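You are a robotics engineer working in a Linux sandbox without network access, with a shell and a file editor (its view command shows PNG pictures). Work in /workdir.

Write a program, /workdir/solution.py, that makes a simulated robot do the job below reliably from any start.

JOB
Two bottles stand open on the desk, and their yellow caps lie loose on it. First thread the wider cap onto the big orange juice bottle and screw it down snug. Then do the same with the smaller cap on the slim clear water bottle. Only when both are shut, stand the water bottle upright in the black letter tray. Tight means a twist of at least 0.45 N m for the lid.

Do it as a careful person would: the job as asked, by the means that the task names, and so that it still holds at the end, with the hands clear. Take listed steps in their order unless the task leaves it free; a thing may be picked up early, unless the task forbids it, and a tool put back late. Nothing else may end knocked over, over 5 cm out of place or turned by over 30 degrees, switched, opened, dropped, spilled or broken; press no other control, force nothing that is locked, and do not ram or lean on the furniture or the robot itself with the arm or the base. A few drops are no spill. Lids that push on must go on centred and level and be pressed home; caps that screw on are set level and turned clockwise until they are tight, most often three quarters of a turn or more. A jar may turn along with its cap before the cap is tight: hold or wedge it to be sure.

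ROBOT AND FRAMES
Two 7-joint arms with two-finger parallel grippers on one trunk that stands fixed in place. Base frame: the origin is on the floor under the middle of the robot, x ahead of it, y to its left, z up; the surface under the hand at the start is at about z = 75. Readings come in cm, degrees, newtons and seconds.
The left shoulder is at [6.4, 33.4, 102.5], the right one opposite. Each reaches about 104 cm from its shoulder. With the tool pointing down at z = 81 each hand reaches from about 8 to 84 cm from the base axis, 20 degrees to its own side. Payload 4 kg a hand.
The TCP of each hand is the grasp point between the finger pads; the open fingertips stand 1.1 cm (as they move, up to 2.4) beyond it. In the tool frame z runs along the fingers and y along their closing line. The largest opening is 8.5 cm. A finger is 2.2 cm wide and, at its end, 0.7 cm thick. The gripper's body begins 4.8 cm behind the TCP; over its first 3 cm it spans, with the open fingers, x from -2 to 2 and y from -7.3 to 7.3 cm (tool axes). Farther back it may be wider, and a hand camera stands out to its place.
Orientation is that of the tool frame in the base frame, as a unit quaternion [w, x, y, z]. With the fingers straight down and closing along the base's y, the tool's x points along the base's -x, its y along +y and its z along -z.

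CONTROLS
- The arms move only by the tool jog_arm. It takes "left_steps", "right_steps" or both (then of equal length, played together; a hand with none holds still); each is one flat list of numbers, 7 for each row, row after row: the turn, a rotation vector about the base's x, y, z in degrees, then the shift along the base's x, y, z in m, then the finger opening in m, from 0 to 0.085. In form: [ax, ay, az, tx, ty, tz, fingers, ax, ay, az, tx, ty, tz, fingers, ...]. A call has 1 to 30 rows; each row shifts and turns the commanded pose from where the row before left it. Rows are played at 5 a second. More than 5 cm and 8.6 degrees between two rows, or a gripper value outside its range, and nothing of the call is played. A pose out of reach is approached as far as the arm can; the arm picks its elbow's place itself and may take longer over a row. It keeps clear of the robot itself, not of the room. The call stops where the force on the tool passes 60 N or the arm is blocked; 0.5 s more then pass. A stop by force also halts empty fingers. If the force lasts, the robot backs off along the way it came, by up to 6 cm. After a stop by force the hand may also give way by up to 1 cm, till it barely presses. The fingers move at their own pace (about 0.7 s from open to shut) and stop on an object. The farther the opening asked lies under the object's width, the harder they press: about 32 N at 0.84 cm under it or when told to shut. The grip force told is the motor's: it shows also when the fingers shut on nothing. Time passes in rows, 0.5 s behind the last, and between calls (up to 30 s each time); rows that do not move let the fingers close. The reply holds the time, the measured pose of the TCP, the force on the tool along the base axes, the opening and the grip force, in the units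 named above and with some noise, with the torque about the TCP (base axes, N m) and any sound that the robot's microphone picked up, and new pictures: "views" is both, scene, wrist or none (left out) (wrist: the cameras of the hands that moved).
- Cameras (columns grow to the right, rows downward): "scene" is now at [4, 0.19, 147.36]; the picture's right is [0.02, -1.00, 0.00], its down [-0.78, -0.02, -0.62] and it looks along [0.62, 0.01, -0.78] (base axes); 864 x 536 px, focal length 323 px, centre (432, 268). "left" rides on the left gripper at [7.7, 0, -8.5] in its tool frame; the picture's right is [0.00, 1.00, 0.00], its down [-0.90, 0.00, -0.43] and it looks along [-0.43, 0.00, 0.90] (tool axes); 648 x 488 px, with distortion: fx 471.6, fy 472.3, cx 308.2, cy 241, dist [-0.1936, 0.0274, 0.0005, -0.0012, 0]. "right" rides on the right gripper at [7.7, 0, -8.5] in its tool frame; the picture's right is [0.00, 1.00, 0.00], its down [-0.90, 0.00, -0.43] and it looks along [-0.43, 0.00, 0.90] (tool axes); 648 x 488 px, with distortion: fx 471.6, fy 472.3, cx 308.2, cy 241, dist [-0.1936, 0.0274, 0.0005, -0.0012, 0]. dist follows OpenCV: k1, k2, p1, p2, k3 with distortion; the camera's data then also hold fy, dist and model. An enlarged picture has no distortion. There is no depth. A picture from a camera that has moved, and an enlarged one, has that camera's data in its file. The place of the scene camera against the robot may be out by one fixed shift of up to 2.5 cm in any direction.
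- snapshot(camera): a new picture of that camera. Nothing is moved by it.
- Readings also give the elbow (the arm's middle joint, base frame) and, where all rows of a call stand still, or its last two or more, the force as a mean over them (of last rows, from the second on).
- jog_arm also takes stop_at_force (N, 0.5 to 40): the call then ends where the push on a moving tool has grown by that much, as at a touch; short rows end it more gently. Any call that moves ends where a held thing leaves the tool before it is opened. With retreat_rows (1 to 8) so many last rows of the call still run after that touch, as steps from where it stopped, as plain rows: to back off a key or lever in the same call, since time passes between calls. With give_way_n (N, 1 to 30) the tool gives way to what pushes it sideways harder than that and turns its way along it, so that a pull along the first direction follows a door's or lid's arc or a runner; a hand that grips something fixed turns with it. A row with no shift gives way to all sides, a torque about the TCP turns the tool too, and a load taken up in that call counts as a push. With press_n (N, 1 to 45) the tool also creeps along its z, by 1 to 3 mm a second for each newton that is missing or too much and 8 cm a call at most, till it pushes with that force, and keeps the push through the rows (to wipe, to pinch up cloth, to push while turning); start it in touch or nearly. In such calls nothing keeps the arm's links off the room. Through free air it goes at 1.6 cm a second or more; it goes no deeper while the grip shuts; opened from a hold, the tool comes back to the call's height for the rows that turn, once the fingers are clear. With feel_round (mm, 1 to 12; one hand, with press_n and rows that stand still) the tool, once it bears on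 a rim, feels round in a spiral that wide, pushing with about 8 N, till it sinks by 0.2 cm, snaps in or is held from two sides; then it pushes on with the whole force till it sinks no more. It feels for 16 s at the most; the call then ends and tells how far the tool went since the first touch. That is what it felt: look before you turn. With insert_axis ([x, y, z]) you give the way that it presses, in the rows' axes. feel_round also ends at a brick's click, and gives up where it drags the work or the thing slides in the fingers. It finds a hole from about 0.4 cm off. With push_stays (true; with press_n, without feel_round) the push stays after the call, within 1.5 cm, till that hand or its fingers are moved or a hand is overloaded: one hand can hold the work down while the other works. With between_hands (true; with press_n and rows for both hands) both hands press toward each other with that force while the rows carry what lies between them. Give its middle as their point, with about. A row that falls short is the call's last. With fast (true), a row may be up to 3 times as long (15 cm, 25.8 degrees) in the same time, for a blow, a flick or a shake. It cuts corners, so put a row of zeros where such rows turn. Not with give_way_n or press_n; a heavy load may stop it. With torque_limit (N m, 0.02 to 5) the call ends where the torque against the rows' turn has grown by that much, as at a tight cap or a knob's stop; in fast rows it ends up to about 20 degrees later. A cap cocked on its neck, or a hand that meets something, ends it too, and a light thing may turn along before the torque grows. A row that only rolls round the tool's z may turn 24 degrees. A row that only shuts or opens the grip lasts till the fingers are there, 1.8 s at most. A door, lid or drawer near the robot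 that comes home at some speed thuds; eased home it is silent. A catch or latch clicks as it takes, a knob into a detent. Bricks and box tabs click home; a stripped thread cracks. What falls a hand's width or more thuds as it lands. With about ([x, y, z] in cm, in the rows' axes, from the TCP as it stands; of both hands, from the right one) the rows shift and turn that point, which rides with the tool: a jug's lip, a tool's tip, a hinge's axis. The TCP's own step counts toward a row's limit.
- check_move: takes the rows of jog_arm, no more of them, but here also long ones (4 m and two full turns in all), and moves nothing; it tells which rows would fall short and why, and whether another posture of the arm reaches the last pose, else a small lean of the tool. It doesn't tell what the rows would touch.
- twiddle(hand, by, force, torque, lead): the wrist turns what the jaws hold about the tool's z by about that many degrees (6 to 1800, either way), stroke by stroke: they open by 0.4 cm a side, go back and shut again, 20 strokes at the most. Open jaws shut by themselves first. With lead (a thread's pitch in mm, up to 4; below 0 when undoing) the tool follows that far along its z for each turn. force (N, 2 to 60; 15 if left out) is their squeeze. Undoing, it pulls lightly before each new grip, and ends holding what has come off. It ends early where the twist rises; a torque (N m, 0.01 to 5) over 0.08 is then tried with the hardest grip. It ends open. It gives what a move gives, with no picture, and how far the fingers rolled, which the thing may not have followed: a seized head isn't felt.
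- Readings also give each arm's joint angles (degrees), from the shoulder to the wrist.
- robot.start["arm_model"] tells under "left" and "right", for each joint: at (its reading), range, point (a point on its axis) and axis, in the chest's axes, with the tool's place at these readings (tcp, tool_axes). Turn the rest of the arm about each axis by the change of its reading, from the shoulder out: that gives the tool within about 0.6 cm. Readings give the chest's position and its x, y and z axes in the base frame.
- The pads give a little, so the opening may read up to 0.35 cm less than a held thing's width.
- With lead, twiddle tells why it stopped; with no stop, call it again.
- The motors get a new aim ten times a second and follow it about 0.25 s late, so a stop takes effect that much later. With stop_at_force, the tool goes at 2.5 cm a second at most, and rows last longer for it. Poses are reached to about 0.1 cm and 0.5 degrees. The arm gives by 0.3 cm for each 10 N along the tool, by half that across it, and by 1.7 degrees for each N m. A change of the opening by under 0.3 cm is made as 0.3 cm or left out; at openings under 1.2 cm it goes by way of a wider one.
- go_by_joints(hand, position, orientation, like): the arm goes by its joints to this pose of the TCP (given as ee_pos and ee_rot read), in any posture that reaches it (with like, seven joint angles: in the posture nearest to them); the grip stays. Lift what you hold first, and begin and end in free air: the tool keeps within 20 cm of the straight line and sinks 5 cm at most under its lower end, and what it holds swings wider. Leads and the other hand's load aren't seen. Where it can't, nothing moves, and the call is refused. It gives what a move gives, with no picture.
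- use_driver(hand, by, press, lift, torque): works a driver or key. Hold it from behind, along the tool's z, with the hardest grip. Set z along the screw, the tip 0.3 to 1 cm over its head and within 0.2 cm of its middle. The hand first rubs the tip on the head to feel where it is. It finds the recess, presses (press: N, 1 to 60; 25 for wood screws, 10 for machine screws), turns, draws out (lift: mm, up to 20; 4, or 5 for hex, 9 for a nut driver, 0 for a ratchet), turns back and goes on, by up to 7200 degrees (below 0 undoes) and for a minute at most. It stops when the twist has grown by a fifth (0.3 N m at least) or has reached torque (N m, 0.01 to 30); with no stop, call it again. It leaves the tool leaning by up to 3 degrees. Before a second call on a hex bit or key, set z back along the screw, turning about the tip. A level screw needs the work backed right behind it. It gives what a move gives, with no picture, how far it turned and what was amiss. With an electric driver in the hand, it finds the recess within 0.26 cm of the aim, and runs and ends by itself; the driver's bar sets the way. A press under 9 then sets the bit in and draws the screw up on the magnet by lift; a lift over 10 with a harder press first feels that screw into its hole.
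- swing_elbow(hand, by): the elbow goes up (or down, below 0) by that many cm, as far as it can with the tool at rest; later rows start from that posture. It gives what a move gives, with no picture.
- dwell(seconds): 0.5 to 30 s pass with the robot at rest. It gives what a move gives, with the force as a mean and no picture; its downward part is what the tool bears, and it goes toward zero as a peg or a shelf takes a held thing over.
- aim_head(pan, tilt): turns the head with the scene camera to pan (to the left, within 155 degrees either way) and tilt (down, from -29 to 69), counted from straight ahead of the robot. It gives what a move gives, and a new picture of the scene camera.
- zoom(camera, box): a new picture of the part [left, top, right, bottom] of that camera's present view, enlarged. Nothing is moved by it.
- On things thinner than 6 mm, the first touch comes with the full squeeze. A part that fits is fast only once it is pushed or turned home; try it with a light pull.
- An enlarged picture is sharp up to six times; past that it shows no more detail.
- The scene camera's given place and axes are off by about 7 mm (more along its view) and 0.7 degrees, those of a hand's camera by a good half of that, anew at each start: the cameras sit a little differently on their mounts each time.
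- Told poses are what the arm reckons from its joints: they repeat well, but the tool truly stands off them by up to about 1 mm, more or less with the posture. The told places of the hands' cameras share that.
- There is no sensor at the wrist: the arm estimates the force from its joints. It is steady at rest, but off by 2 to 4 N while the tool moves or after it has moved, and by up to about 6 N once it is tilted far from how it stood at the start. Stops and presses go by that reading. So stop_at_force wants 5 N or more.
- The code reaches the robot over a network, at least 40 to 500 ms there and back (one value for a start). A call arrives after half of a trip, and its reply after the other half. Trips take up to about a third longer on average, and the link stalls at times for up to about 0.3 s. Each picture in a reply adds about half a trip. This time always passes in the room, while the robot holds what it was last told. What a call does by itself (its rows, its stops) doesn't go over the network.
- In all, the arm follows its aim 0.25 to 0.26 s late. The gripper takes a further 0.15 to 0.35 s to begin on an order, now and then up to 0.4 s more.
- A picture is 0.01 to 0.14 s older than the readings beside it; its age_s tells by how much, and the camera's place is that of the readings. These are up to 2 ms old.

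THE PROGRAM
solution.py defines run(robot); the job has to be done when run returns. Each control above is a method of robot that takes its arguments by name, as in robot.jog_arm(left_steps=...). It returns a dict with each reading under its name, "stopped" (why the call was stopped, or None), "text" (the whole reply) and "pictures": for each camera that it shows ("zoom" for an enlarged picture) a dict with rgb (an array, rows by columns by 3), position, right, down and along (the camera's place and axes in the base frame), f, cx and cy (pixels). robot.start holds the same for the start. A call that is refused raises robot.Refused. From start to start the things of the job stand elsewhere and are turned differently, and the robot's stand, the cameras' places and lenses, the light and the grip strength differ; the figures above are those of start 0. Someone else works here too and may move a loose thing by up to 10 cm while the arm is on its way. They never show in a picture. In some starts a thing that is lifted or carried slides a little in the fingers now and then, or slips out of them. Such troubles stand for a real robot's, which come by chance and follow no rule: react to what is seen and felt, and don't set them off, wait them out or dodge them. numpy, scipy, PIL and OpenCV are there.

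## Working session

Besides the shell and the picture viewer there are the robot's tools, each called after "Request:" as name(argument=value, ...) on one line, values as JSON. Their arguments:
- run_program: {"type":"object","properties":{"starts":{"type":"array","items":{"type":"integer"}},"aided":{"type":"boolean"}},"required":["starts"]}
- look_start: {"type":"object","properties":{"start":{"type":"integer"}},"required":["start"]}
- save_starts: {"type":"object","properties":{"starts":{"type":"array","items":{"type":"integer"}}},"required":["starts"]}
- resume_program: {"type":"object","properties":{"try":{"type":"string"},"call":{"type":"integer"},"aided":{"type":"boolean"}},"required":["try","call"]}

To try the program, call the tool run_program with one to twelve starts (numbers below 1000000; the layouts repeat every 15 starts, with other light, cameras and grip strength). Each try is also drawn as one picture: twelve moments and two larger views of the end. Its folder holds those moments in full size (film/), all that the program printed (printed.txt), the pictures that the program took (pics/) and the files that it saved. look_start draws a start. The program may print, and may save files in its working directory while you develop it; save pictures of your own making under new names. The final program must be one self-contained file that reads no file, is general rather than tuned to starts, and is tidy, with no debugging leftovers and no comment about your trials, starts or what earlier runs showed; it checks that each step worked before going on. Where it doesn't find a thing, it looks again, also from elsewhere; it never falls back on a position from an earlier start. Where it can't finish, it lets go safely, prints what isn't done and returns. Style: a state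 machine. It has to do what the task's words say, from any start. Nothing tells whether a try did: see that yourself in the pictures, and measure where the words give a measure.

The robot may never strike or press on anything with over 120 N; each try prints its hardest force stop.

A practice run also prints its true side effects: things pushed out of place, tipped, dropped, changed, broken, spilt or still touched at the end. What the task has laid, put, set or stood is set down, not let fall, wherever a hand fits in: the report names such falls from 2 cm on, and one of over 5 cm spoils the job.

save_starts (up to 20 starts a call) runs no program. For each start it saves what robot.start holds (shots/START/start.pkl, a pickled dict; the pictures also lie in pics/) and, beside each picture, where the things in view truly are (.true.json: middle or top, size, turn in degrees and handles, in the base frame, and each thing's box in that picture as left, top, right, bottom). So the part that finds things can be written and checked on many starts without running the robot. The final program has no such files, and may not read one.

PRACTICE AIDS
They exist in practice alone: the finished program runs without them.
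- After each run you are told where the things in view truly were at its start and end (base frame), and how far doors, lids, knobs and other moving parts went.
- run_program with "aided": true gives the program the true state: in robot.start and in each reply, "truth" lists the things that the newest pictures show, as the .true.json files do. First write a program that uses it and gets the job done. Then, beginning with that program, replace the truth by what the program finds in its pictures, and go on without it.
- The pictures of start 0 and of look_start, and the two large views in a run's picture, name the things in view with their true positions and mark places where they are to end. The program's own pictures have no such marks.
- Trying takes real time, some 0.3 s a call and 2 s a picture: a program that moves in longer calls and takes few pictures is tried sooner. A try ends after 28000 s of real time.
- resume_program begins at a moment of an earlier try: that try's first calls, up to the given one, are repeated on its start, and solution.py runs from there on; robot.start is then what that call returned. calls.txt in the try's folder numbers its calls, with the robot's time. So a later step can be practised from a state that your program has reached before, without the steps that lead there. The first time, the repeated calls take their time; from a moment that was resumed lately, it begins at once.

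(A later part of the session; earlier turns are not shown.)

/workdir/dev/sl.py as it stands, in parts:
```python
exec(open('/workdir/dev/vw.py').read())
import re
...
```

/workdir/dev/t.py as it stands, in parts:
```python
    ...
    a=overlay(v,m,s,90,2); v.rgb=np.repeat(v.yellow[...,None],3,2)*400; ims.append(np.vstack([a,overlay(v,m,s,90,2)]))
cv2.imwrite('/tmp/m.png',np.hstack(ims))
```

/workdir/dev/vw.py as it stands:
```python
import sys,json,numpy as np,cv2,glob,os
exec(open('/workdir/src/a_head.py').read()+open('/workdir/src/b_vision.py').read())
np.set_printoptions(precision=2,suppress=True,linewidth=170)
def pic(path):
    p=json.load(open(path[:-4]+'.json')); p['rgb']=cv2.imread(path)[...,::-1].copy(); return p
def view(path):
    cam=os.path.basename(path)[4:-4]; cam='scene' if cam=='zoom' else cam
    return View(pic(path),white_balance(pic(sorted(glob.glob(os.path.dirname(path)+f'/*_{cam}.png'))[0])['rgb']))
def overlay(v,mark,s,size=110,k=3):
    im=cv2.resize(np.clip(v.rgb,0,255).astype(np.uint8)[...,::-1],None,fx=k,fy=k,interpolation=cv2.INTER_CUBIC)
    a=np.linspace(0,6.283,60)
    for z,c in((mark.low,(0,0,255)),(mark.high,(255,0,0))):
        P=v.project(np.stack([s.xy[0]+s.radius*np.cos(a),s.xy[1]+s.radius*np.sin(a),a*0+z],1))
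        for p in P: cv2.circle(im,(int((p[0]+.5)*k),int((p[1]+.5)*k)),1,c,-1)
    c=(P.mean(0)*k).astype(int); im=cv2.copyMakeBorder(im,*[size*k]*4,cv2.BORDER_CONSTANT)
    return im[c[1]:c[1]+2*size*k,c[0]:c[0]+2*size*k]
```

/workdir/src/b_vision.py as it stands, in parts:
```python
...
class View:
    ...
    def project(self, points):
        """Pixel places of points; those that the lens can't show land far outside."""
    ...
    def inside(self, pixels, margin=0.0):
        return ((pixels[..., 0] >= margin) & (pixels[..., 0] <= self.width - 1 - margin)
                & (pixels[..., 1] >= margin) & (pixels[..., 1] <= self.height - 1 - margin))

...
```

```bash
cd /workdir && grep "truth.*lid3" runs/024_start14/log.txt; ls runs/024_start14/pics | grep png | tr '\n' ' ' | cut -c500-1500; python3 - <<'EOF'
import cv2,numpy as np,glob,json
exec(open('/workdir/dev/vw.py').read())
out=[]
for f in sorted(glob.glob('/workdir/runs/024_start14/pics/*.png')):
    n=int(f.split('/')[-1][:3])
    if 165<n<215 and 'scene' not in f:
        v=view(f); p=v.project(np.array([[31.9,-2.6,76.6]]))
        if v.inside(p,30)[0]:
            im=cv2.imread(f); x,y=p[0].astype(int); im=cv2.copyMakeBorder(im,60,60,60,60,cv2.BORDER_CONSTANT)
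            c=cv2.resize(im[y:y+120,x:x+120],None,fx=2.5,fy=2.5,interpolation=cv2.INTER_CUBIC); cv2.putText(c,f[-13:],(5,20),0,.6,(255,255,255)); out.append(c)
print(len(out)); cv2.imwrite('/tmp/m.png',np.hstack(out[:6]))
EOF
```

```text
      truth #0 lid3.2 [35.0, -5.0, 75.6] yaw 90.0 tilt 0
      truth #136 lid3.2 [31.9, -2.6, 76.6] yaw 56.0 tilt 90
1_right.png 154_right.png 156_right.png 161_right.png 165_right.png 179_scene.png 180_zoom.png 181_zoom.png 182_zoom.png 183_zoom.png 184_zoom.png 185_zoom.png 187_right.png 189_right.png 191_right.png 193_right.png 196_right.png 198_right.png 200_right.png 203_left.png 206_left.png 209_right.png 211_right.png 213_scene.png 214_zoom.png 215_zoom.png 216_zoom.png 217_zoom.png 218_zoom.png 219_zoom.png 221_right.png 223_right.png 225_right.png 227_right.png 229_right.png 232_right.png 235_left.png 237_left.png 241_right.png 243_right.png 245_scene.png 246_zoom.png 247_zoom.png 248_zoom.png 249_zoom.png 250_zoom.png 251_zoom.png 253_right.png 255_right.png 257_right.png 259_right.png 261_right.png 263_right.png 267_left.png 269_left.png 272_right.png 274_right.png 277_scene.png 278_zoom.png 279_zoom.png 280_zoom.png 281_zoom.png 282_zoom.png 283_zoom.png 285_right.png 287_right.png 289_right.png 291_right.png 293_right.png 295_right.png 299_left.png 301_left.png 304_right.png 306_right.png
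4
```

View /tmp/m.png

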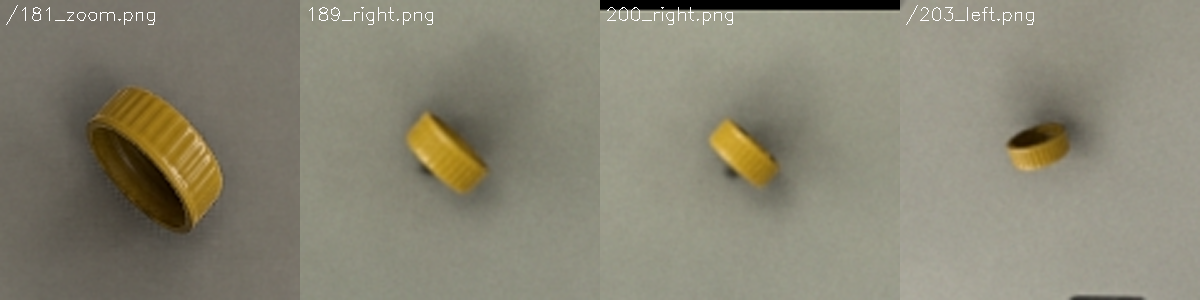

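```bash
cd /workdir && cat > dev/turns.py <<'EOF'
import sys,re,glob
for f in sorted(sum((glob.glob(f'/workdir/runs/{a}*/log.txt') for a in sys.argv[1:]),[])):
    yaw={}; cum={}; out=[]; base=None; z={}; first={}
    for l in open(f):
        m=re.search(r'truth #\d+ (\S+) \[([^]]*)\] yaw ([-\d.]+) tilt (\d+)',l)
        if m:
            k=m[1]; y=float(m[3]); cum[k]=cum.get(k,0)+((y-yaw.get(k,y)+180)%360-180); yaw[k]=y; z[k]=float(m[2].split(',')[2])
        if re.match(r'>>> \[\d+ s\] screw_down',l) and base is None: base=dict(cum)
        m=re.match(r'>>> The (wide|small) cap is on.* ([\d.]+) N m',l)
        if m:
            c,b=('lid4.1','orang') if m[1]=='wide' else ('lid3.2','water')
            out.append(f"{m[1]} {m[2]}: rel {-(cum[c]-base[c])+(cum[b]-base[b]):.0f} bottle {cum[b]-base[b]:.0f} z {z[c]}"); base=None
    print(f.split('/')[-2],' | '.join(out),'| juice total %.0f'%cum['orang'])
EOF
python3 dev/turns.py 024
```

```text
024_start12 wide 0.82: rel 262 bottle -1 z 95.4 | small 0.60: rel 268 bottle -19 z 96.0 | juice total 0
024_start14 wide 0.66: rel 260 bottle -4 z 95.4 | juice total -3
024_start18 wide 0.72: rel 264 bottle 0 z 95.4 | juice total 0
024_start19 wide 0.72: rel 263 bottle 0 z 95.4 | small 0.80: rel 269 bottle 0 z 96.0 | juice total 0
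024_start2 wide 0.78: rel 272 bottle 0 z 95.4 | small 0.69: rel 271 bottle -13 z 96.0 | juice total -2
024_start22 wide 0.58: rel 261 bottle -4 z 95.4 | small 0.70: rel 270 bottle -4 z 96.0 | juice total -6
024_start24 wide 0.68: rel 258 bottle 0 z 95.4 | small 0.61: rel 269 bottle -13 z 96.0 | juice total 2
024_start25 wide 0.71: rel 268 bottle 1 z 95.4 | small 0.67: rel 270 bottle -17 z 96.0 | juice total 0
024_start28 wide 0.73: rel 272 bottle -1 z 95.4 | small 0.80: rel 267 bottle -19 z 96.0 | juice total -10
024_start5 wide 0.71: rel 280 bottle 0 z 95.4 | small 0.72: rel 270 bottle -8 z 96.0 | juice total -1
024_start6 wide 0.71: rel 264 bottle 0 z 95.4 | small 0.75: rel 272 bottle 0 z 96.0 | juice total 1
024_start8 wide 0.70: rel 269 bottle 0 z 95.4 | juice total 3
```

```bash
cd /workdir && ls src dev && wc -l src/* && cat dev/build.sh && cat src/a_head.py src/b_vision.py
```

```text
dev:
__pycache__
build.sh
bx.sh
cal.py
cal2.py
ds.py
fails.py
grid.py
lib.py
mont.py
reg.py
reg2.py
reg3.py
sl.py
spy.py
sub.py
t.py
tp.py
turns.py
tv.py
vw.py
x_crush.py
x_press.py
x_slide.py

src:
a_head.py
b_vision.py
c_geometry.py
d_motion.py
e_job.py
  120 src/a_head.py
  154 src/b_vision.py
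  307 src/c_geometry.py
  147 src/d_motion.py
  483 src/e_job.py
 1211 total
#!/bin/sh
cd /workdir
cat src/a_head.py src/b_vision.py src/c_geometry.py src/d_motion.py src/e_job.py > solution.py
[ "$1" = final ] || cat dev/spy.py >> solution.py
python3 -c "import ast;ast.parse(open('solution.py').read())" && wc -l solution.py
"""Cap the juice bottle, cap the water bottle, then stand the water bottle in the letter tray.

The left hand steadies a bottle by its stiff shoulder while the right hand screws the cap on.
Lengths are in cm, angles in degrees, forces in N and torques in N m, all in the base frame.
"""
import itertools
import math
from collections import Counter
from dataclasses import dataclass, replace
from functools import partial

import cv2
import numpy as np
from scipy.spatial.transform import Rotation

DESK = 75.0
DESK_FRONT = 17.0
UP = np.array([0.0, 0.0, 1.0])
SEARCH_AREA = (14.0, 90.0, -66.0, 62.0)
TRAY_HALF = np.array([12.75, 17.25])
TRAY_FLOOR = DESK + 0.4
TRAY_RIM = DESK + 6.5
PARTITION_TOP = DESK + 22.0


@dataclass(frozen=True)
class Mark:
    """The yellow upright cylinder by which a thing is found: a cap, or the ring under a bottle's thread."""
    radius: float
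    low: float
    high: float
    hollow: bool = False

    def standing_on(self, height):
        return replace(self, low=height, high=height + self.high - self.low)


@dataclass(eq=False)
class Thing:
    name: str
    mark: Mark
    outline: tuple       # (heights, radii) of a solid that holds the thing at any turn
    grip_height: float   # where the fingertips take it from above
    width: float         # the opening that they read there
    xy: np.ndarray = None

    @property
    def radius(self):
        return self.outline[1][0]


@dataclass(eq=False)
class Bottle(Thing):
    cap: Thing = None
    hold_height: float = 0.0   # height of the steadying hand
    hold_gap: tuple = ()       # openings at which that hand is on the stiff part of the shoulder
    seat: float = 0.0          # height of the cap's lower edge when it rests on the thread
    firm_steps: int = 0        # how many steps a tight cap is turned on at most; the bottle may slip round in them
    capped: bool = False
    tight: bool = False

    @property
    def capped_mark(self):
        """The cap and the ring under it, as one."""
        cap = self.cap.mark.standing_on(self.seat - 0.28)
        return Mark(cap.radius + 0.05, self.seat - 0.8, cap.high)

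    def wear_cap(self):
        self.mark, self.width, self.cap.xy, self.capped = self.capped_mark, self.cap.width, None, True


def make_bottles():
    wide = Thing("wide cap", Mark(1.93, DESK, DESK + 1.45), ((DESK + 1.5,), (2.1,)), DESK + 0.25, 4.05)
    small = Thing("small cap", Mark(1.49, DESK, DESK + 1.3), ((DESK + 1.3,), (1.7,)), DESK + 0.25, 3.15)
    juice = Bottle("juice bottle", Mark(2.02, DESK + 19.1, DESK + 19.55, hollow=True),
                   ((DESK + 12.5, DESK + 18.3, DESK + 21.3), (4.9, 2.2, 2.2)), DESK + 18.8, 3.6,
                   cap=wide, hold_height=DESK + 16.0, hold_gap=(5.0, 7.8), seat=DESK + 19.97, firm_steps=4)
    water = Bottle("water bottle", Mark(1.57, DESK + 19.7, DESK + 20.15, hollow=True),
                   ((DESK + 13.5, DESK + 18.7, DESK + 21.7), (3.3, 1.7, 1.7)), DESK + 19.5, 2.64,
                   cap=small, hold_height=DESK + 17.7, hold_gap=(3.4, 4.6), seat=DESK + 20.65, firm_steps=7)
    return juice, water


class Trouble(Exception):
    """A step did not work out; the state machine lets go and takes stock again."""


def at_height(xy, z):
    return np.array([xy[0], xy[1], z], float)


def heading(angle):
    return np.array([math.cos(math.radians(angle)), math.sin(math.radians(angle))])


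def bearing(vector):
    return math.degrees(math.atan2(vector[1], vector[0]))


def distance(a, b):
    return float(np.linalg.norm(np.asarray(a)[:2] - np.asarray(b)[:2]))


def turned(axis, angle):
    """Rotation matrices about a base axis, for one angle or an array of them."""
    angle = np.radians(angle)
    i, j = {"x": (1, 2), "y": (2, 0), "z": (0, 1)}[axis]
    out = np.zeros(np.shape(angle) + (3, 3))
    out[..., i, i] = out[..., j, j] = np.cos(angle)
    out[..., j, i] = np.sin(angle)
    out[..., i, j] = -np.sin(angle)
    out[..., 3 - i - j, 3 - i - j] = 1.0
    return out


def attitude(yaw, pitch=90.0, roll=0.0):
    """Tool axes for fingers that point towards yaw and pitch down; at roll 0 the camera hangs below."""
    return turned("z", yaw) @ turned("y", pitch - 90.0) @ np.diag([-1.0, 1.0, -1.0]) @ turned("z", roll)


# ---------------------------------------------------------------- seeing

def white_balance(rgb):
    """Channel gains that turn the mostly grey room grey."""
    pixels = rgb[::4, ::4].reshape(-1, 3).astype(np.float32) + 1.0
    pixels = pixels[pixels[:, 1] >= np.percentile(pixels[:, 1], 40)]
    return (1.0 / np.median(pixels / pixels[:, 1:2], axis=0)).astype(np.float32)


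@dataclass
class Sighting:
    xy: np.ndarray
    radius: float
    support: float


class View:
    """One picture with its camera's data."""

    def __init__(self, picture, gains):
        self.data = picture
        self.origin = np.asarray(picture["position"], float)
        self.axes = np.array([picture["right"], picture["down"], picture["along"]], float)
        self.height, self.width = picture["rgb"].shape[:2]
        self.rgb = picture["rgb"].astype(np.float32) * gains
        red, green, blue = cv2.split(cv2.GaussianBlur(self.rgb, (0, 0), 0.8))
        not_orange = (green - blue) - 0.55 * (red - blue)
        not_green = (red - blue) - 0.75 * (green - blue)
        self.yellow = np.clip(np.minimum(5.0 * not_orange, 2.5 * not_green) / (red + 25.0), 0.0, 0.8)

    def project(self, points):
        """Pixel places of points; those that the lens can't show land far outside."""
        local = (np.asarray(points, float) - self.origin) @ self.axes.T
        depth = np.maximum(local[..., 2], 1e-3)
        x, y = local[..., 0] / depth, local[..., 1] / depth
        r2 = x * x + y * y
        if self.data.get("dist") is not None:
            k1, k2, p1, p2, k3 = self.data["dist"]
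            radial = 1.0 + r2 * (k1 + r2 * (k2 + r2 * k3))
            x, y = (x * radial + 2 * p1 * x * y + p2 * (r2 + 2 * x * x),
                    y * radial + 2 * p2 * x * y + p1 * (r2 + 2 * y * y))
        pixels = np.stack([self.data["f"] * x + self.data["cx"],
                           self.data.get("fy", self.data["f"]) * y + self.data["cy"]], axis=-1)
        pixels[(local[..., 2] < 1.0) | (r2 > 4.0)] = -1e4
        return pixels

    def inside(self, pixels, margin=0.0):
        return ((pixels[..., 0] >= margin) & (pixels[..., 0] <= self.width - 1 - margin)
                & (pixels[..., 1] >= margin) & (pixels[..., 1] <= self.height - 1 - margin))

    def sample(self, image, points):
        """Values of image at a two-dimensional array of points."""
        pixels = self.project(points).astype(np.float32)
        return cv2.remap(image, pixels[..., 0], pixels[..., 1], cv2.INTER_LINEAR)

    def measure(self, mark, xy):
        """Fits the outline of a yellow cylinder that stands about at xy.

        A ring's far side shows only through the glass, which bends it, so that side is left out.
        A cap may seem a little taller or flatter than it is without that telling on its radius.
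        """
        facing = bearing(self.origin[:2] - xy)
        round_it = np.radians(np.linspace(-102.0, 102.0, 48) if mark.hollow else np.arange(-180.0, 180.0, 5.0))
        normals = np.stack([np.cos(round_it + math.radians(facing)), np.sin(round_it + math.radians(facing))], axis=1)
        slant = 0.0 if mark.hollow else distance(self.origin, xy) / max(self.origin[2] - mark.high, 1.0)
        design = np.column_stack([normals, np.ones(len(normals)), slant * np.abs(np.cos(round_it))])
        xy, radius, support = np.array(xy, float), mark.radius, 0.0
        pixel = np.linalg.norm(self.origin - at_height(xy, mark.high)) / self.data["f"]
        blur = max(0.04, 0.7 * pixel)
        for span in np.array([0.7, 0.45, 0.3, 0.3]) + 0.2 * min(slant, 3.0):
            offsets = np.arange(-span - 0.2, span + 0.2, 0.02)
            near_side = ((self.origin[:2] - xy - radius * normals) * normals).sum(axis=1) > 0
            points = np.empty((len(normals), len(offsets), 3))
            points[..., :2] = xy + normals[:, None] * (radius + offsets)[None, :, None]
            points[..., 2] = np.where(near_side, mark.low, mark.high)[:, None]
            rays = cv2.GaussianBlur(self.sample(self.yellow, points), (0, 0), blur / 0.02, sigmaY=0.7)
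            outermost = np.maximum.accumulate(rays[:, ::-1], axis=1)[:, ::-1]
            fall = -np.gradient(outermost, axis=1) * (np.abs(offsets) <= span)
            edge = offsets[fall.argmax(axis=1)]
            drop = fall.max(axis=1) * 2.5 * blur / 0.02
            seen = (drop > 0.05) & self.inside(self.project(points[:, -1]))
            if seen.sum() < 14:
                return Sighting(xy, radius, 0.0)
            weight = strength = seen * np.minimum(drop, 0.25)
            for scale in (0.3, 0.15, 0.08, 0.05, 0.05):
                normal_matrix = design.T @ (design * weight[:, None]) + np.diag([1e-3, 1e-3, 0.02, 0.05])
                step = np.linalg.solve(normal_matrix, design.T @ (weight * edge))
                misfit = edge - design @ step
                weight = strength / (1.0 + (misfit / max(scale * (1.0 + 0.5 * slant), 0.5 * pixel)) ** 2) ** 2
            xy, radius = xy + step[:2], radius + step[2]
            support = float(np.mean(seen & (np.abs(misfit) < max(0.1 if mark.hollow else 0.14 + 0.05 * slant, pixel))))
        if mark.hollow:
            xy = xy + (radius - mark.radius) * heading(facing)
        return Sighting(xy, radius, support)

    def candidates(self, mark, area):
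        """Places within area where the picture is yellow about as mark would make it, likeliest first."""
        cell = 0.15
        xs, ys = np.meshgrid(np.arange(*area[:2], cell), np.arange(*area[2:], cell), indexing="ij")
        plane = np.stack([xs, ys, np.full_like(xs, 0.35 * mark.low + 0.65 * mark.high)], axis=-1)
        top_view = np.minimum(self.sample(self.yellow, plane) / 0.3, 1.0)
        span = np.arange(-24, 25) * cell
        rim = np.hypot(*np.meshgrid(span, span)) - mark.radius
        body, around = rim < 0.0, (rim > 0.6) & (rim < 1.3)
        if mark.hollow:
            top_view = cv2.morphologyEx(top_view, cv2.MORPH_TOPHAT, np.ones((7, 7), np.uint8))
            body, around = (rim > -0.4) & (rim < 0.15), around | (rim < -0.85)
        score = cv2.filter2D(top_view, -1, (body / body.sum() - around / around.sum()).astype(np.float32))
        for _ in range(8):
            peak = np.unravel_index(score.argmax(), score.shape)
            if score[peak] < (0.07 if mark.hollow else 0.3):
                return
            yield plane[peak][:2]
            score[np.hypot(xs - xs[peak], ys - ys[peak]) < 2.0] = 0.0

    def find(self, mark, near=None, within=14.0):
        """The best sighting of mark, on the whole desk or round a place, or None."""
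        area = SEARCH_AREA if near is None else np.repeat(near, 2) + within * np.array([-1.0, 1.0, -1.0, 1.0])
        for xy in itertools.chain([] if near is None else [near], self.candidates(mark, area)):
            sighting = self.measure(mark, xy)
            if self.matches(mark, sighting, 0.11 if near is None else 0.15):
                return sighting
        return None

    def filled(self, mark, xy):
        """The share of yellow well inside the outline of mark."""
        span = np.linspace(-0.5, 0.5, 9) * mark.radius
        inner = np.stack(np.meshgrid(xy[0] + span, xy[1] + span, [mark.low, mark.high]), axis=-1).reshape(9, -1, 3)
        return float(np.minimum(self.sample(self.yellow, inner) / 0.2, 1.0).mean())

    def matches(self, mark, sighting, leeway):
        """Whether a fitted outline has the size of mark, and is hollow or filled like it."""
        return (sighting.support >= 0.6 and abs(sighting.radius / mark.radius - 1.0) < leeway
                and (self.filled(mark, sighting.xy) < 0.55) == mark.hollow)

    def find_tray(self):
        """Middle and turn of the dark rectangle on the light desk, or None."""
        xs, ys = np.meshgrid(np.arange(0.0, 105.0), np.arange(-80.0, 85.0), indexing="ij")
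        plane = np.stack([xs, ys, np.full_like(xs, (TRAY_FLOOR + TRAY_RIM) / 2.0)], axis=-1)
        light, shown = self.sample(self.rgb.mean(axis=2), plane), self.inside(self.project(plane))
        dark = np.where(shown, np.clip(3.0 - 4.5 * light / np.percentile(light[shown], 70), 0.0, 1.0), 0.3)
        span = np.arange(-28.0, 29.0)
        offsets = np.stack(np.meshgrid(span, span, indexing="ij"), axis=-1)
        best = (0.45, None)
        for yaw in range(0, 180, 5):
            beyond = (np.abs(offsets @ turned("z", yaw)[:2, :2]) - TRAY_HALF).max(axis=-1)
            inner, around = (beyond < 0.5) * (1.0 + (beyond > -4.0)), (beyond > 1.5) & (beyond < 5.5)
            score = cv2.filter2D(dark, -1, inner / inner.sum() - around / around.sum()) * ((xs > 24) & (xs < 82))
            peak = np.unravel_index(score.argmax(), score.shape)
            if score[peak] > best[0]:
                best = (score[peak], (plane[peak][:2], float(yaw)))
        return best[1]
```

```bash
cd /workdir && cat src/c_geometry.py
```

```text
# ---------------------------------------------------------------- the arms' geometry

SHOULDER = {"left": np.array([6.0, 33.0, 102.5]), "right": np.array([6.0, -33.0, 102.5])}
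JOINT_SENSE = {"left": np.array([-1, 1, 1, 1, 1, 1, 1]), "right": np.array([1, 1, -1, 1, -1, 1, -1])}
JOINT_LOW = np.array([-175.0, -126.0, -175.0, 12.0, -175.0, -117.0, -175.0])
JOINT_HIGH = np.array([175.0, 126.0, 175.0, 145.0, 175.0, 117.0, 175.0])
TRUNK, UPPER_ARM, FOREARM, HAND = 9.0, 42.1, 31.4, 30.95
FLANGE = np.diag([-1.0, -1.0, 1.0])
SWIVELS = np.radians(np.arange(-75.0, 76.0, 15.0))
OPEN = 8.5
FINGER_REACH = 2.22


def euler_angles(matrix, sign):
    """z-y-z angles of rotation matrices, with the middle one of the given sign."""
    return np.degrees(np.stack([np.arctan2(sign * matrix[:, 1, 2], sign * matrix[:, 0, 2]),
                                sign * np.arccos(np.clip(matrix[:, 2, 2], -1.0, 1.0)),
                                np.arctan2(sign * matrix[:, 2, 1], -sign * matrix[:, 2, 0])], axis=1))


def postures(side, position, rotation):
    """Joint angles that give a pose: one row for each elbow swivel and branch. None if out of reach."""
    wrist = position - HAND * rotation[:, 2] - SHOULDER[side]
    span = np.linalg.norm(wrist)
    bend = (span ** 2 - UPPER_ARM ** 2 - FOREARM ** 2) / (2.0 * UPPER_ARM * FOREARM)
    if abs(bend) > 0.999:
        return None
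    along = wrist / span
    across = np.cross(along, UP) / np.linalg.norm(np.cross(along, UP))
    outward = np.outer(np.cos(SWIVELS), np.cross(across, along)) + np.outer(np.sin(SWIVELS), across)
    foot = (UPPER_ARM ** 2 - FOREARM ** 2 + span ** 2) / (2.0 * span)
    upper = (foot * along + math.sqrt(UPPER_ARM ** 2 - foot ** 2) * outward) / UPPER_ARM
    hinge = np.cross(outward, along)
    frame = np.stack([np.cross(hinge, upper), hinge, upper], axis=2)
    elbow = math.degrees(math.acos(bend))
    in_forearm = np.swapaxes(frame @ turned("y", elbow), 1, 2) @ rotation @ FLANGE
    rows = [np.column_stack([euler_angles(frame, first), np.full(len(SWIVELS), elbow), euler_angles(in_forearm, last)])
            for first in (1, -1) for last in (1, -1)]
    return np.concatenate(rows) * JOINT_SENSE[side]


def hand_spheres(gap):
    """Spheres (x, y, z, radius) in the tool frame that cover the gripper, its camera and the wrist."""
    half = gap / 2.0
    paired = [(0.0, half + 0.7, 1.0, 1.3), (0.0, half + 0.8, -1.0, 1.4), (0.0, half + 1.7, -3.0, 2.0),
              (0.0, 5.2, -5.5, 2.2), (0.0, 5.2, -7.5, 2.2), (5.7, 2.5, -15.5, 2.5)]
    single = [(0.0, 0.0, -7.5, 2.8), (-4.2, 0.0, -9.4, 2.1), (-4.2, 0.0, -11.2, 2.1), (8.0, 0.0, -10.2, 2.4),
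              (0.0, 0.0, -12.0, 4.0), (0.0, 0.0, -15.0, 4.0), (0.0, 0.0, -18.0, 4.3), (0.0, 0.0, -22.0, 5.0),
              (0.0, 0.0, -26.0, 5.5), (0.0, 0.0, -31.0, 6.5)]
    return np.array(paired + [(x, -y, z, r) for x, y, z, r in paired] + single)


def skeleton(side, joints):
    """Elbow, wrist and tool axes for rows of joint angles."""
    q = np.atleast_2d(joints) * JOINT_SENSE[side]
    upper = turned("z", q[:, 0]) @ turned("y", q[:, 1]) @ turned("z", q[:, 2])
    fore = upper @ turned("y", q[:, 3])
    elbow = SHOULDER[side] + UPPER_ARM * upper[:, :, 2]
    rotation = fore @ turned("z", q[:, 4]) @ turned("y", q[:, 5]) @ turned("z", q[:, 6]) @ FLANGE
    return elbow, elbow + FOREARM * fore[:, :, 2], rotation


def body(side, joints, gap):
    """Centres and radii of spheres that cover an arm, for rows of joint angles."""
    elbow, wrist, rotation = skeleton(side, joints)
    hand = hand_spheres(gap)
    centres = [wrist[:, None] + (hand[:, :3] + HAND * UP) @ np.swapaxes(rotation, 1, 2)]
    for start, end, shares in ((elbow, wrist, (0.0, 0.25, 0.5, 0.75)), (SHOULDER[side], elbow, (0.45, 0.65, 0.85))):
        centres += [(start + share * (end - start))[:, None] for share in shares]
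    return np.concatenate(centres, axis=1), np.concatenate([hand[:, 3], np.full(7, 7.5)])


class Desk:
    """What is known to stand on the desk."""

    def __init__(self, things):
        self.things = things
        self.tray_xy, self.tray_yaw = None, 0.0

    def standing(self, but=()):
        return [thing for thing in self.things if thing.xy is not None and thing not in but]

    def outside_tray(self, points):
        """Level distance of points from the tray's walls; below 0 inside them."""
        if self.tray_xy is None:
            return np.full(np.shape(points)[:-1], 50.0)
        beyond = np.abs((points[..., :2] - self.tray_xy) @ turned("z", self.tray_yaw)[:2, :2]) - TRAY_HALF
        return np.linalg.norm(np.maximum(beyond, 0.0), axis=-1) + np.minimum(beyond.max(axis=-1), 0.0)

    def clearance(self, centres, radii, but=()):
        """Least room between each row of spheres and the things, the tray and the partition."""
        x, y, z = np.moveaxis(centres, -1, 0)
        partition = max([84.0] + [thing.xy[0] + thing.radius + 3.0 for thing in self.standing()])
        rooms = [np.hypot(np.maximum(partition - x, 0.0), np.maximum(z - PARTITION_TOP, 0.0)),
                 np.hypot(np.maximum(self.outside_tray(centres), 0.0), np.maximum(z - TRAY_RIM, 0.0))]
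        for thing in self.standing(but):
            heights, widths = thing.outline
            aside = np.hypot(x - thing.xy[0], y - thing.xy[1]) - np.interp(z - 0.4 * radii, heights, widths)
            rooms.append(np.hypot(np.maximum(aside, 0.0), np.maximum(z - heights[-1], 0.0)))
        return (np.min(rooms, axis=0) - radii).min(axis=-1)

    def floor_room(self, points, thing, tray=True):
        """Level room that thing would have round it, standing at each of points."""
        rooms = [np.linalg.norm(points - other.xy, axis=-1) - other.radius for other in self.standing([thing])]
        rooms.append(self.outside_tray(points) - 1.0 if tray else np.full(np.shape(points)[:-1], 50.0))
        return np.min(rooms, axis=0) - thing.radius

    def route(self, thing, goal, tray=True):
        """Corners of a way along which thing passes its neighbours, or None."""
        needed = min(2.5, self.floor_room(thing.xy, thing, tray) - 0.1, self.floor_room(goal, thing, tray) - 0.1)
        detours = [[thing.xy + reach * heading(angle)] for reach in (6, 12, 18, 24) for angle in range(0, 360, 20)]
        ways = [[thing.xy] + via + [goal] for via in [[]] + detours if all(28.0 < p[0] < 78.0 for p in via)]
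        for way in sorted(ways, key=lambda corners: sum(map(distance, corners, corners[1:]))):
            points = np.concatenate([np.linspace(a, b, 30) for a, b in zip(way, way[1:])])
            if self.floor_room(points, thing, tray).min() >= needed:
                return way
        return None


def room_between(first, second):
    """Least room between each row of the spheres first and all the spheres second."""
    gaps = np.linalg.norm(first[0][:, :, None] - second[0].reshape(-1, 3), axis=-1)
    return (gaps - first[1][:, None] - np.resize(second[1], gaps.shape[-1])).min(axis=(1, 2))


def fit(desk, side, poses, gap, but=(), others=None, rolling=False):
    """The postures in which an arm can pass through poses, best first, as (merit, joint angles at each pose).

    With rolling, the last joint is left out of account: the hand finds its own way round.
    """
    chain = [postures(side, *pose) for pose in poses]
    if any(rows is None for rows in chain):
        return []
    chain = np.stack(chain, axis=1)
    checked = chain * np.append(np.ones(6), not rolling)
    slack = np.minimum(checked - JOINT_LOW, JOINT_HIGH - checked).min(axis=(1, 2))
    smooth = np.abs(np.diff(checked, axis=1)).max(axis=(1, 2), initial=0.0) < 45.0
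    usable = np.flatnonzero((slack > 6.0) & smooth)
    if not len(usable):
        return []
    spheres = body(side, chain[usable].reshape(-1, 7), gap)
    to_trunk = (np.linalg.norm(spheres[0][..., :2], axis=-1) - TRUNK - spheres[1]).min(axis=-1)
    room = np.minimum(desk.clearance(*spheres, but), to_trunk)
    if others is not None:
        room = np.minimum(room, room_between(spheres, others))
    room = room.reshape(len(usable), -1).min(axis=1)
    swivel = np.abs(np.degrees(SWIVELS))[usable % len(SWIVELS)]
    wrist_bend = np.abs(chain[usable, :, 5]).min(axis=1)
    merit = (6.0 * np.minimum(room, 4.0) + 0.6 * np.minimum(slack[usable], 25.0) - 0.12 * swivel
             + 0.3 * np.minimum(wrist_bend, 40.0) - 0.04 * np.abs(chain[usable, 0, :5]).sum(axis=1))
    return [(merit[i], chain[usable[i]]) for i in np.argsort(-merit) if room[i] >= 1.0]


# ---------------------------------------------------------------- planning

TRAVEL_HEIGHT = DESK + 36.0
PASSING_HEIGHT = DESK + 28.5
HOLD_PITCH = 12.0


@dataclass
class Plan:
    """A way for one arm: it starts in free air at pose, in the posture joints[0]."""
    merit: float
    side: str
    pose: tuple
    joints: np.ndarray
    yaw: float = 0.0


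def best_first(plans):
    return sorted(plans, key=lambda plan: -plan.merit)


def plans_through(desk, side, poses, gap, yaw=0.0, bonus=0.0, **limits):
    return [Plan(merit + bonus, side, poses[0], joints, yaw) for merit, joints in fit(desk, side, poses, gap, **limits)]


def along(corners, rotation):
    """Poses every few centimetres along straight lines between corners."""
    legs = [np.linspace(a, b, 2 + int(np.linalg.norm(b - a) / 7.0))[1:] for a, b in zip(corners, corners[1:])]
    return [(point, rotation) for point in np.concatenate([corners[:1]] + legs)]


def hover(side, xy, rotation, height=TRAVEL_HEIGHT):
    """A place in free air over xy, drawn towards the shoulder as far as the arm's reach needs."""
    point = at_height(xy, height)
    wrist = point - HAND * rotation[:, 2] - SHOULDER[side]
    excess = np.hypot(*wrist[:2]) - math.sqrt(69.0 ** 2 - wrist[2] ** 2)
    point[:2] -= max(excess, 0.0) * heading(bearing(wrist))
    return point


def grip_point(thing, xy, rotation):
    """Where the TCP stands when the fingertips take thing at xy from above."""
    fingers = rotation[:, 2]
    return at_height(xy, thing.grip_height + 0.7 + 0.9 * np.hypot(*fingers[:2])) - (FINGER_REACH - 0.7) * fingers


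def opening_for(thing):
    return OPEN if isinstance(thing, Bottle) else thing.width + 2.2


def park_plans(desk, side):
    outward = math.copysign(1.0, SHOULDER[side][1])
    pose = (np.array([30.0, 58.0 * outward, TRAVEL_HEIGHT + 5.0]), attitude(45.0 * outward))
    return plans_through(desk, side, [pose], OPEN)


def look_plans(desk, side, xy, height=TRAVEL_HEIGHT):
    """Ways to show the hand's camera the place xy from above."""
    pitch, back = (90.0, 4.0) if distance(xy, SHOULDER[side]) < 60.0 else (65.0, 10.0)
    plans = []
    for turn in (-35.0, 35.0):
        yaw = bearing(xy - SHOULDER[side][:2]) + turn
        rotation = attitude(yaw, pitch)
        plans += plans_through(desk, side, [(hover(side, xy - back * heading(yaw), rotation, height), rotation)], OPEN)
    return best_first(plans)


def carry_plans(desk, thing, way, lift):
    """Ways for either hand to take thing from above and carry it, raised by lift, along the corners of way."""
    plans = []
    pitches = (90.0, 65.0, 45.0) if isinstance(thing, Bottle) else (90.0, 72.0, 55.0)
    for side, pitch, turn in itertools.product(SHOULDER, pitches, range(-150, 181, 30)):
        yaw = bearing(way[0] - SHOULDER[side][:2]) + turn
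        rotation = attitude(yaw, pitch)
        points = [grip_point(thing, xy, rotation) for xy in way]
        start, end = points[0], points[-1]
        corners = ([hover(side, start, rotation), at_height(start, PASSING_HEIGHT), start]
                   + [point + lift * UP for point in points]
                   + [end, at_height(end, PASSING_HEIGHT), hover(side, end, rotation)])
        if abs(turn) <= 90 or distance(corners[0], start) < 3.0:
            plans += plans_through(desk, side, along(corners, rotation), opening_for(thing), but=[thing],
                                   bonus=0.15 * pitch - 0.03 * abs(turn))[:3]
    return best_first(plans)


def hold_way(bottle, xy, yaw):
    """The steadying hand's way in: from free air to behind the neck, round the neck, down to the shoulder."""
    ahead = heading(yaw)
    return [at_height(xy - 17.0 * ahead, TRAVEL_HEIGHT - 2.0), at_height(xy - 7.0 * ahead, bottle.hold_height + 5.5),
            at_height(xy, bottle.hold_height + 2.5), at_height(xy, bottle.hold_height)]


def hold_plans(desk, bottle, xy):
    plans = []
    for yaw in range(-180, 180, 12):
        poses = along(hold_way(bottle, xy, yaw), attitude(yaw, HOLD_PITCH))
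        plans += plans_through(desk, "left", poses, OPEN, yaw, but=[bottle])[:2]
    return best_first(plans)


def holder_spheres(joints):
    """The steadying arm without its fingers, which are meant to be close to the other hand."""
    centres, radii = body("left", joints, OPEN)
    apart = np.append(hand_spheres(OPEN)[:, 2] < -8.0, np.full(7, True))
    return centres[:, apart], radii[apart]


def rolled(position, yaw):
    return [(position, attitude(yaw + turn)) for turn in range(0, 360, 60)]


def capper_plans(desk, bottle, xy, holder):
    """Ways for the right hand to come over the neck and to turn there, with the other arm's spheres at holder."""
    yaw = bearing(xy - SHOULDER["right"][:2]) + 90.0
    rotation = attitude(yaw)
    poses = ([(hover("right", xy, rotation), rotation), (at_height(xy, PASSING_HEIGHT), rotation)]
             + rolled(at_height(xy, bottle.seat + 2.2), yaw))
    return plans_through(desk, "right", poses, bottle.cap.width, but=[bottle], others=holder, rolling=True)


def pick_yaws(desk, cap, cap_xy, neck_xy, holder):
    """Turns of the upright right hand, best first, at which it can fetch cap from cap_xy past the other arm."""
    over = at_height(cap_xy, PASSING_HEIGHT)
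    limits = dict(but=[cap], others=holder, rolling=True)
    if not fit(desk, "right", rolled(over, 0.0), OPEN, **limits):
        return []
    found = []
    for yaw in range(0, 360, 20):
        rotation = attitude(yaw)
        corners = [at_height(neck_xy, PASSING_HEIGHT), over, grip_point(cap, cap_xy, rotation)]
        found += [(merit, yaw) for merit, _ in
                  fit(desk, "right", along(corners, rotation), opening_for(cap), **limits)[:1]]
    return [yaw for _, yaw in sorted(found, reverse=True)]


def stances(desk, bottle, xy):
    """The best few ways to steady bottle at xy that leave the right hand room to screw."""
    if postures("right", at_height(xy, PASSING_HEIGHT + 1.0), attitude(0.0)) is None:
        return []
    found = []
    for plan in hold_plans(desk, bottle, xy)[:10]:
        cappers = capper_plans(desk, bottle, xy, holder_spheres(plan.joints[-1]))
        if cappers:
            plan.merit += cappers[0].merit
            found.append(plan)
    return best_first(found)


def free_spots(desk, thing, room):
    """Places well inside the desk where thing would have room round it, nearest first."""
    grid = np.stack(np.meshgrid(np.arange(36.0, 69.0, 3.0), np.arange(-48.0, 25.0, 3.0)), axis=-1).reshape(-1, 2)
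    return sorted(grid[desk.floor_room(grid, thing) > room], key=lambda xy: distance(xy, thing.xy))
```

```bash
cd /workdir && cat src/d_motion.py
```

```text
# ---------------------------------------------------------------- moving

STILL = np.zeros(3)
MOST_ROWS = 28


class Rig:
    """The robot with its latest readings."""

    def __init__(self, robot):
        self.robot, self.readings = robot, robot.start
        self.gains = {name: white_balance(picture["rgb"]) for name, picture in robot.start["pictures"].items()}

    def call(self, control, **arguments):
        """Runs a control and returns why it was stopped, or None."""
        self.readings = getattr(self.robot, control)(**arguments)
        return self.readings["stopped"]

    def view(self, camera, box=None):
        if box is None:
            return View(self.robot.snapshot(camera=camera)["pictures"][camera], self.gains[camera])
        return View(self.robot.zoom(camera=camera, box=[int(v) for v in box])["pictures"]["zoom"], self.gains[camera])


class Arm:
    def __init__(self, rig, side):
        self.rig, self.side = rig, side
        self.opening = OPEN
        self.load = None       # the thing that it carries
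        self.way_out = []      # steps that undo what it is in the middle of, last first
        self.parked = False

    def reading(self, name):
        return np.array(self.rig.readings[f"{self.side}_{name}"], float)

    @property
    def position(self):
        return self.reading("ee_pos")

    @property
    def rotation(self):
        return Rotation.from_quat(np.roll(self.reading("ee_rot"), -1)).as_matrix()

    @property
    def yaw(self):
        return bearing(self.rotation[:, 1]) - 90.0

    @property
    def gap(self):
        return float(self.reading("finger_gap"))

    @property
    def joints(self):
        return self.reading("joint angles")

    @property
    def twist(self):
        return self.reading("wrist_torque")[2]

    def holds(self, thing):
        return self.opening == 0.0 and abs(self.gap - thing.width) < 0.45

    def view(self):
        return self.rig.view(self.side)

    def play(self, steps, **options):
        """Jogs by rows of (turn, shift) and returns why the call was stopped, or None."""
        rows = [[*turn, *(shift / 100.0), self.opening / 100.0] for turn, shift in steps]
        return self.rig.call("jog_arm", **{f"{self.side}_steps": np.ravel(rows).tolist()}, **options)

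    def rest(self, rows, **options):
        return self.play([(STILL, STILL)] * rows, **options)

    def set_opening(self, opening):
        self.opening, self.load = opening, None
        self.rest(3)

    def move(self, position, rotation=None, pace=4.0, exact=False, slack=0.5):
        """A straight move that starts and ends softly; pace is the longest step of a row."""
        for _ in range(2):
            shift = position - self.position
            turn = STILL if rotation is None else Rotation.from_matrix(rotation @ self.rotation.T).as_rotvec(degrees=True)
            if np.linalg.norm(shift) < (0.08 if exact else 0.3) and np.linalg.norm(turn) < (0.5 if exact else 1.0):
                return
            rows = 1.5 * max(np.linalg.norm(shift) / pace, np.linalg.norm(turn) / 8.0)
            legs = 1 + int(rows / MOST_ROWS)
            ramp = np.linspace(0.0, 1.0, 2 + int(rows / legs))
            shares = np.diff(ramp * ramp * (3.0 - 2.0 * ramp)) / legs
            for _ in range(legs):
                stopped = self.play([(share * turn, share * shift) for share in shares] + [(STILL, STILL)] * 2)
                if stopped:
                    raise Trouble(stopped)
        if np.linalg.norm(position - self.position) > slack:
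            raise Trouble(f"the {self.side} hand falls short of {position.round(1)}")

    def go_in(self, position, rotation=None, pace=2.5, exact=False):
        """Moves on, noting the way back."""
        self.way_out.append(partial(self.move, self.position, pace=pace, slack=2.0))
        self.move(position, rotation, pace, exact)

    def back_out(self):
        """Goes back the way it came and then up into free air."""
        while self.way_out:
            self.way_out.pop()()
        if self.position[2] < PASSING_HEIGHT - 1.0:
            self.move(at_height(self.position, PASSING_HEIGHT), slack=2.0)
        if self.position[2] < TRAVEL_HEIGHT - 3.0:
            self.move(hover(self.side, self.position, self.rotation), slack=8.0)

    def lower(self, height, force=7.0):
        """Goes down slowly to height at most; True if it met something on the way."""
        depth = self.position[2] - height
        rows = min(MOST_ROWS, 1 + int(abs(depth) / 0.25))
        return bool(self.play([(STILL, -depth / rows * UP)] * rows + [(STILL, STILL)] * 2, stop_at_force=force))

    def roll(self, angle):
        """Turns the upright hand about its own axis, anticlockwise from above."""
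        rows = 1 + int(abs(angle) / 20.0)
        stopped = self.play([(-self.rotation[:, 2] * angle / rows, STILL)] * rows + [(STILL, STILL)] * 2)
        if stopped:
            raise Trouble(stopped)

    def nudge(self, **options):
        """Turns the upright hand clockwise by three degrees and returns the twist on it."""
        self.play([(-UP, STILL)] * 3 + [(STILL, STILL)] * 2, **options)
        return self.twist

    def roll_to(self, yaw):
        """Turns the upright hand to yaw, the way round that its last joint allows."""
        last = -JOINT_SENSE[self.side][6] * self.joints[6]
        self.roll((last + yaw - self.yaw + 180.0) % 360.0 - 180.0 - last)

    def wind_to(self, angle):
        """Turns the upright hand till its last joint reads about angle."""
        if abs(angle - self.joints[6]) > 15.0:
            self.roll(-JOINT_SENSE[self.side][6] * (angle - self.joints[6]))

    def travel(self, plan):
        position, rotation = plan.pose
        orientation = np.roll(Rotation.from_matrix(rotation).as_quat(), 1)
        stopped = self.rig.call("go_by_joints", hand=self.side, position=position.tolist(),
                                orientation=orientation.tolist(), like=plan.joints[0].tolist())
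        self.parked = False
        if stopped:
            raise Trouble(stopped)
```

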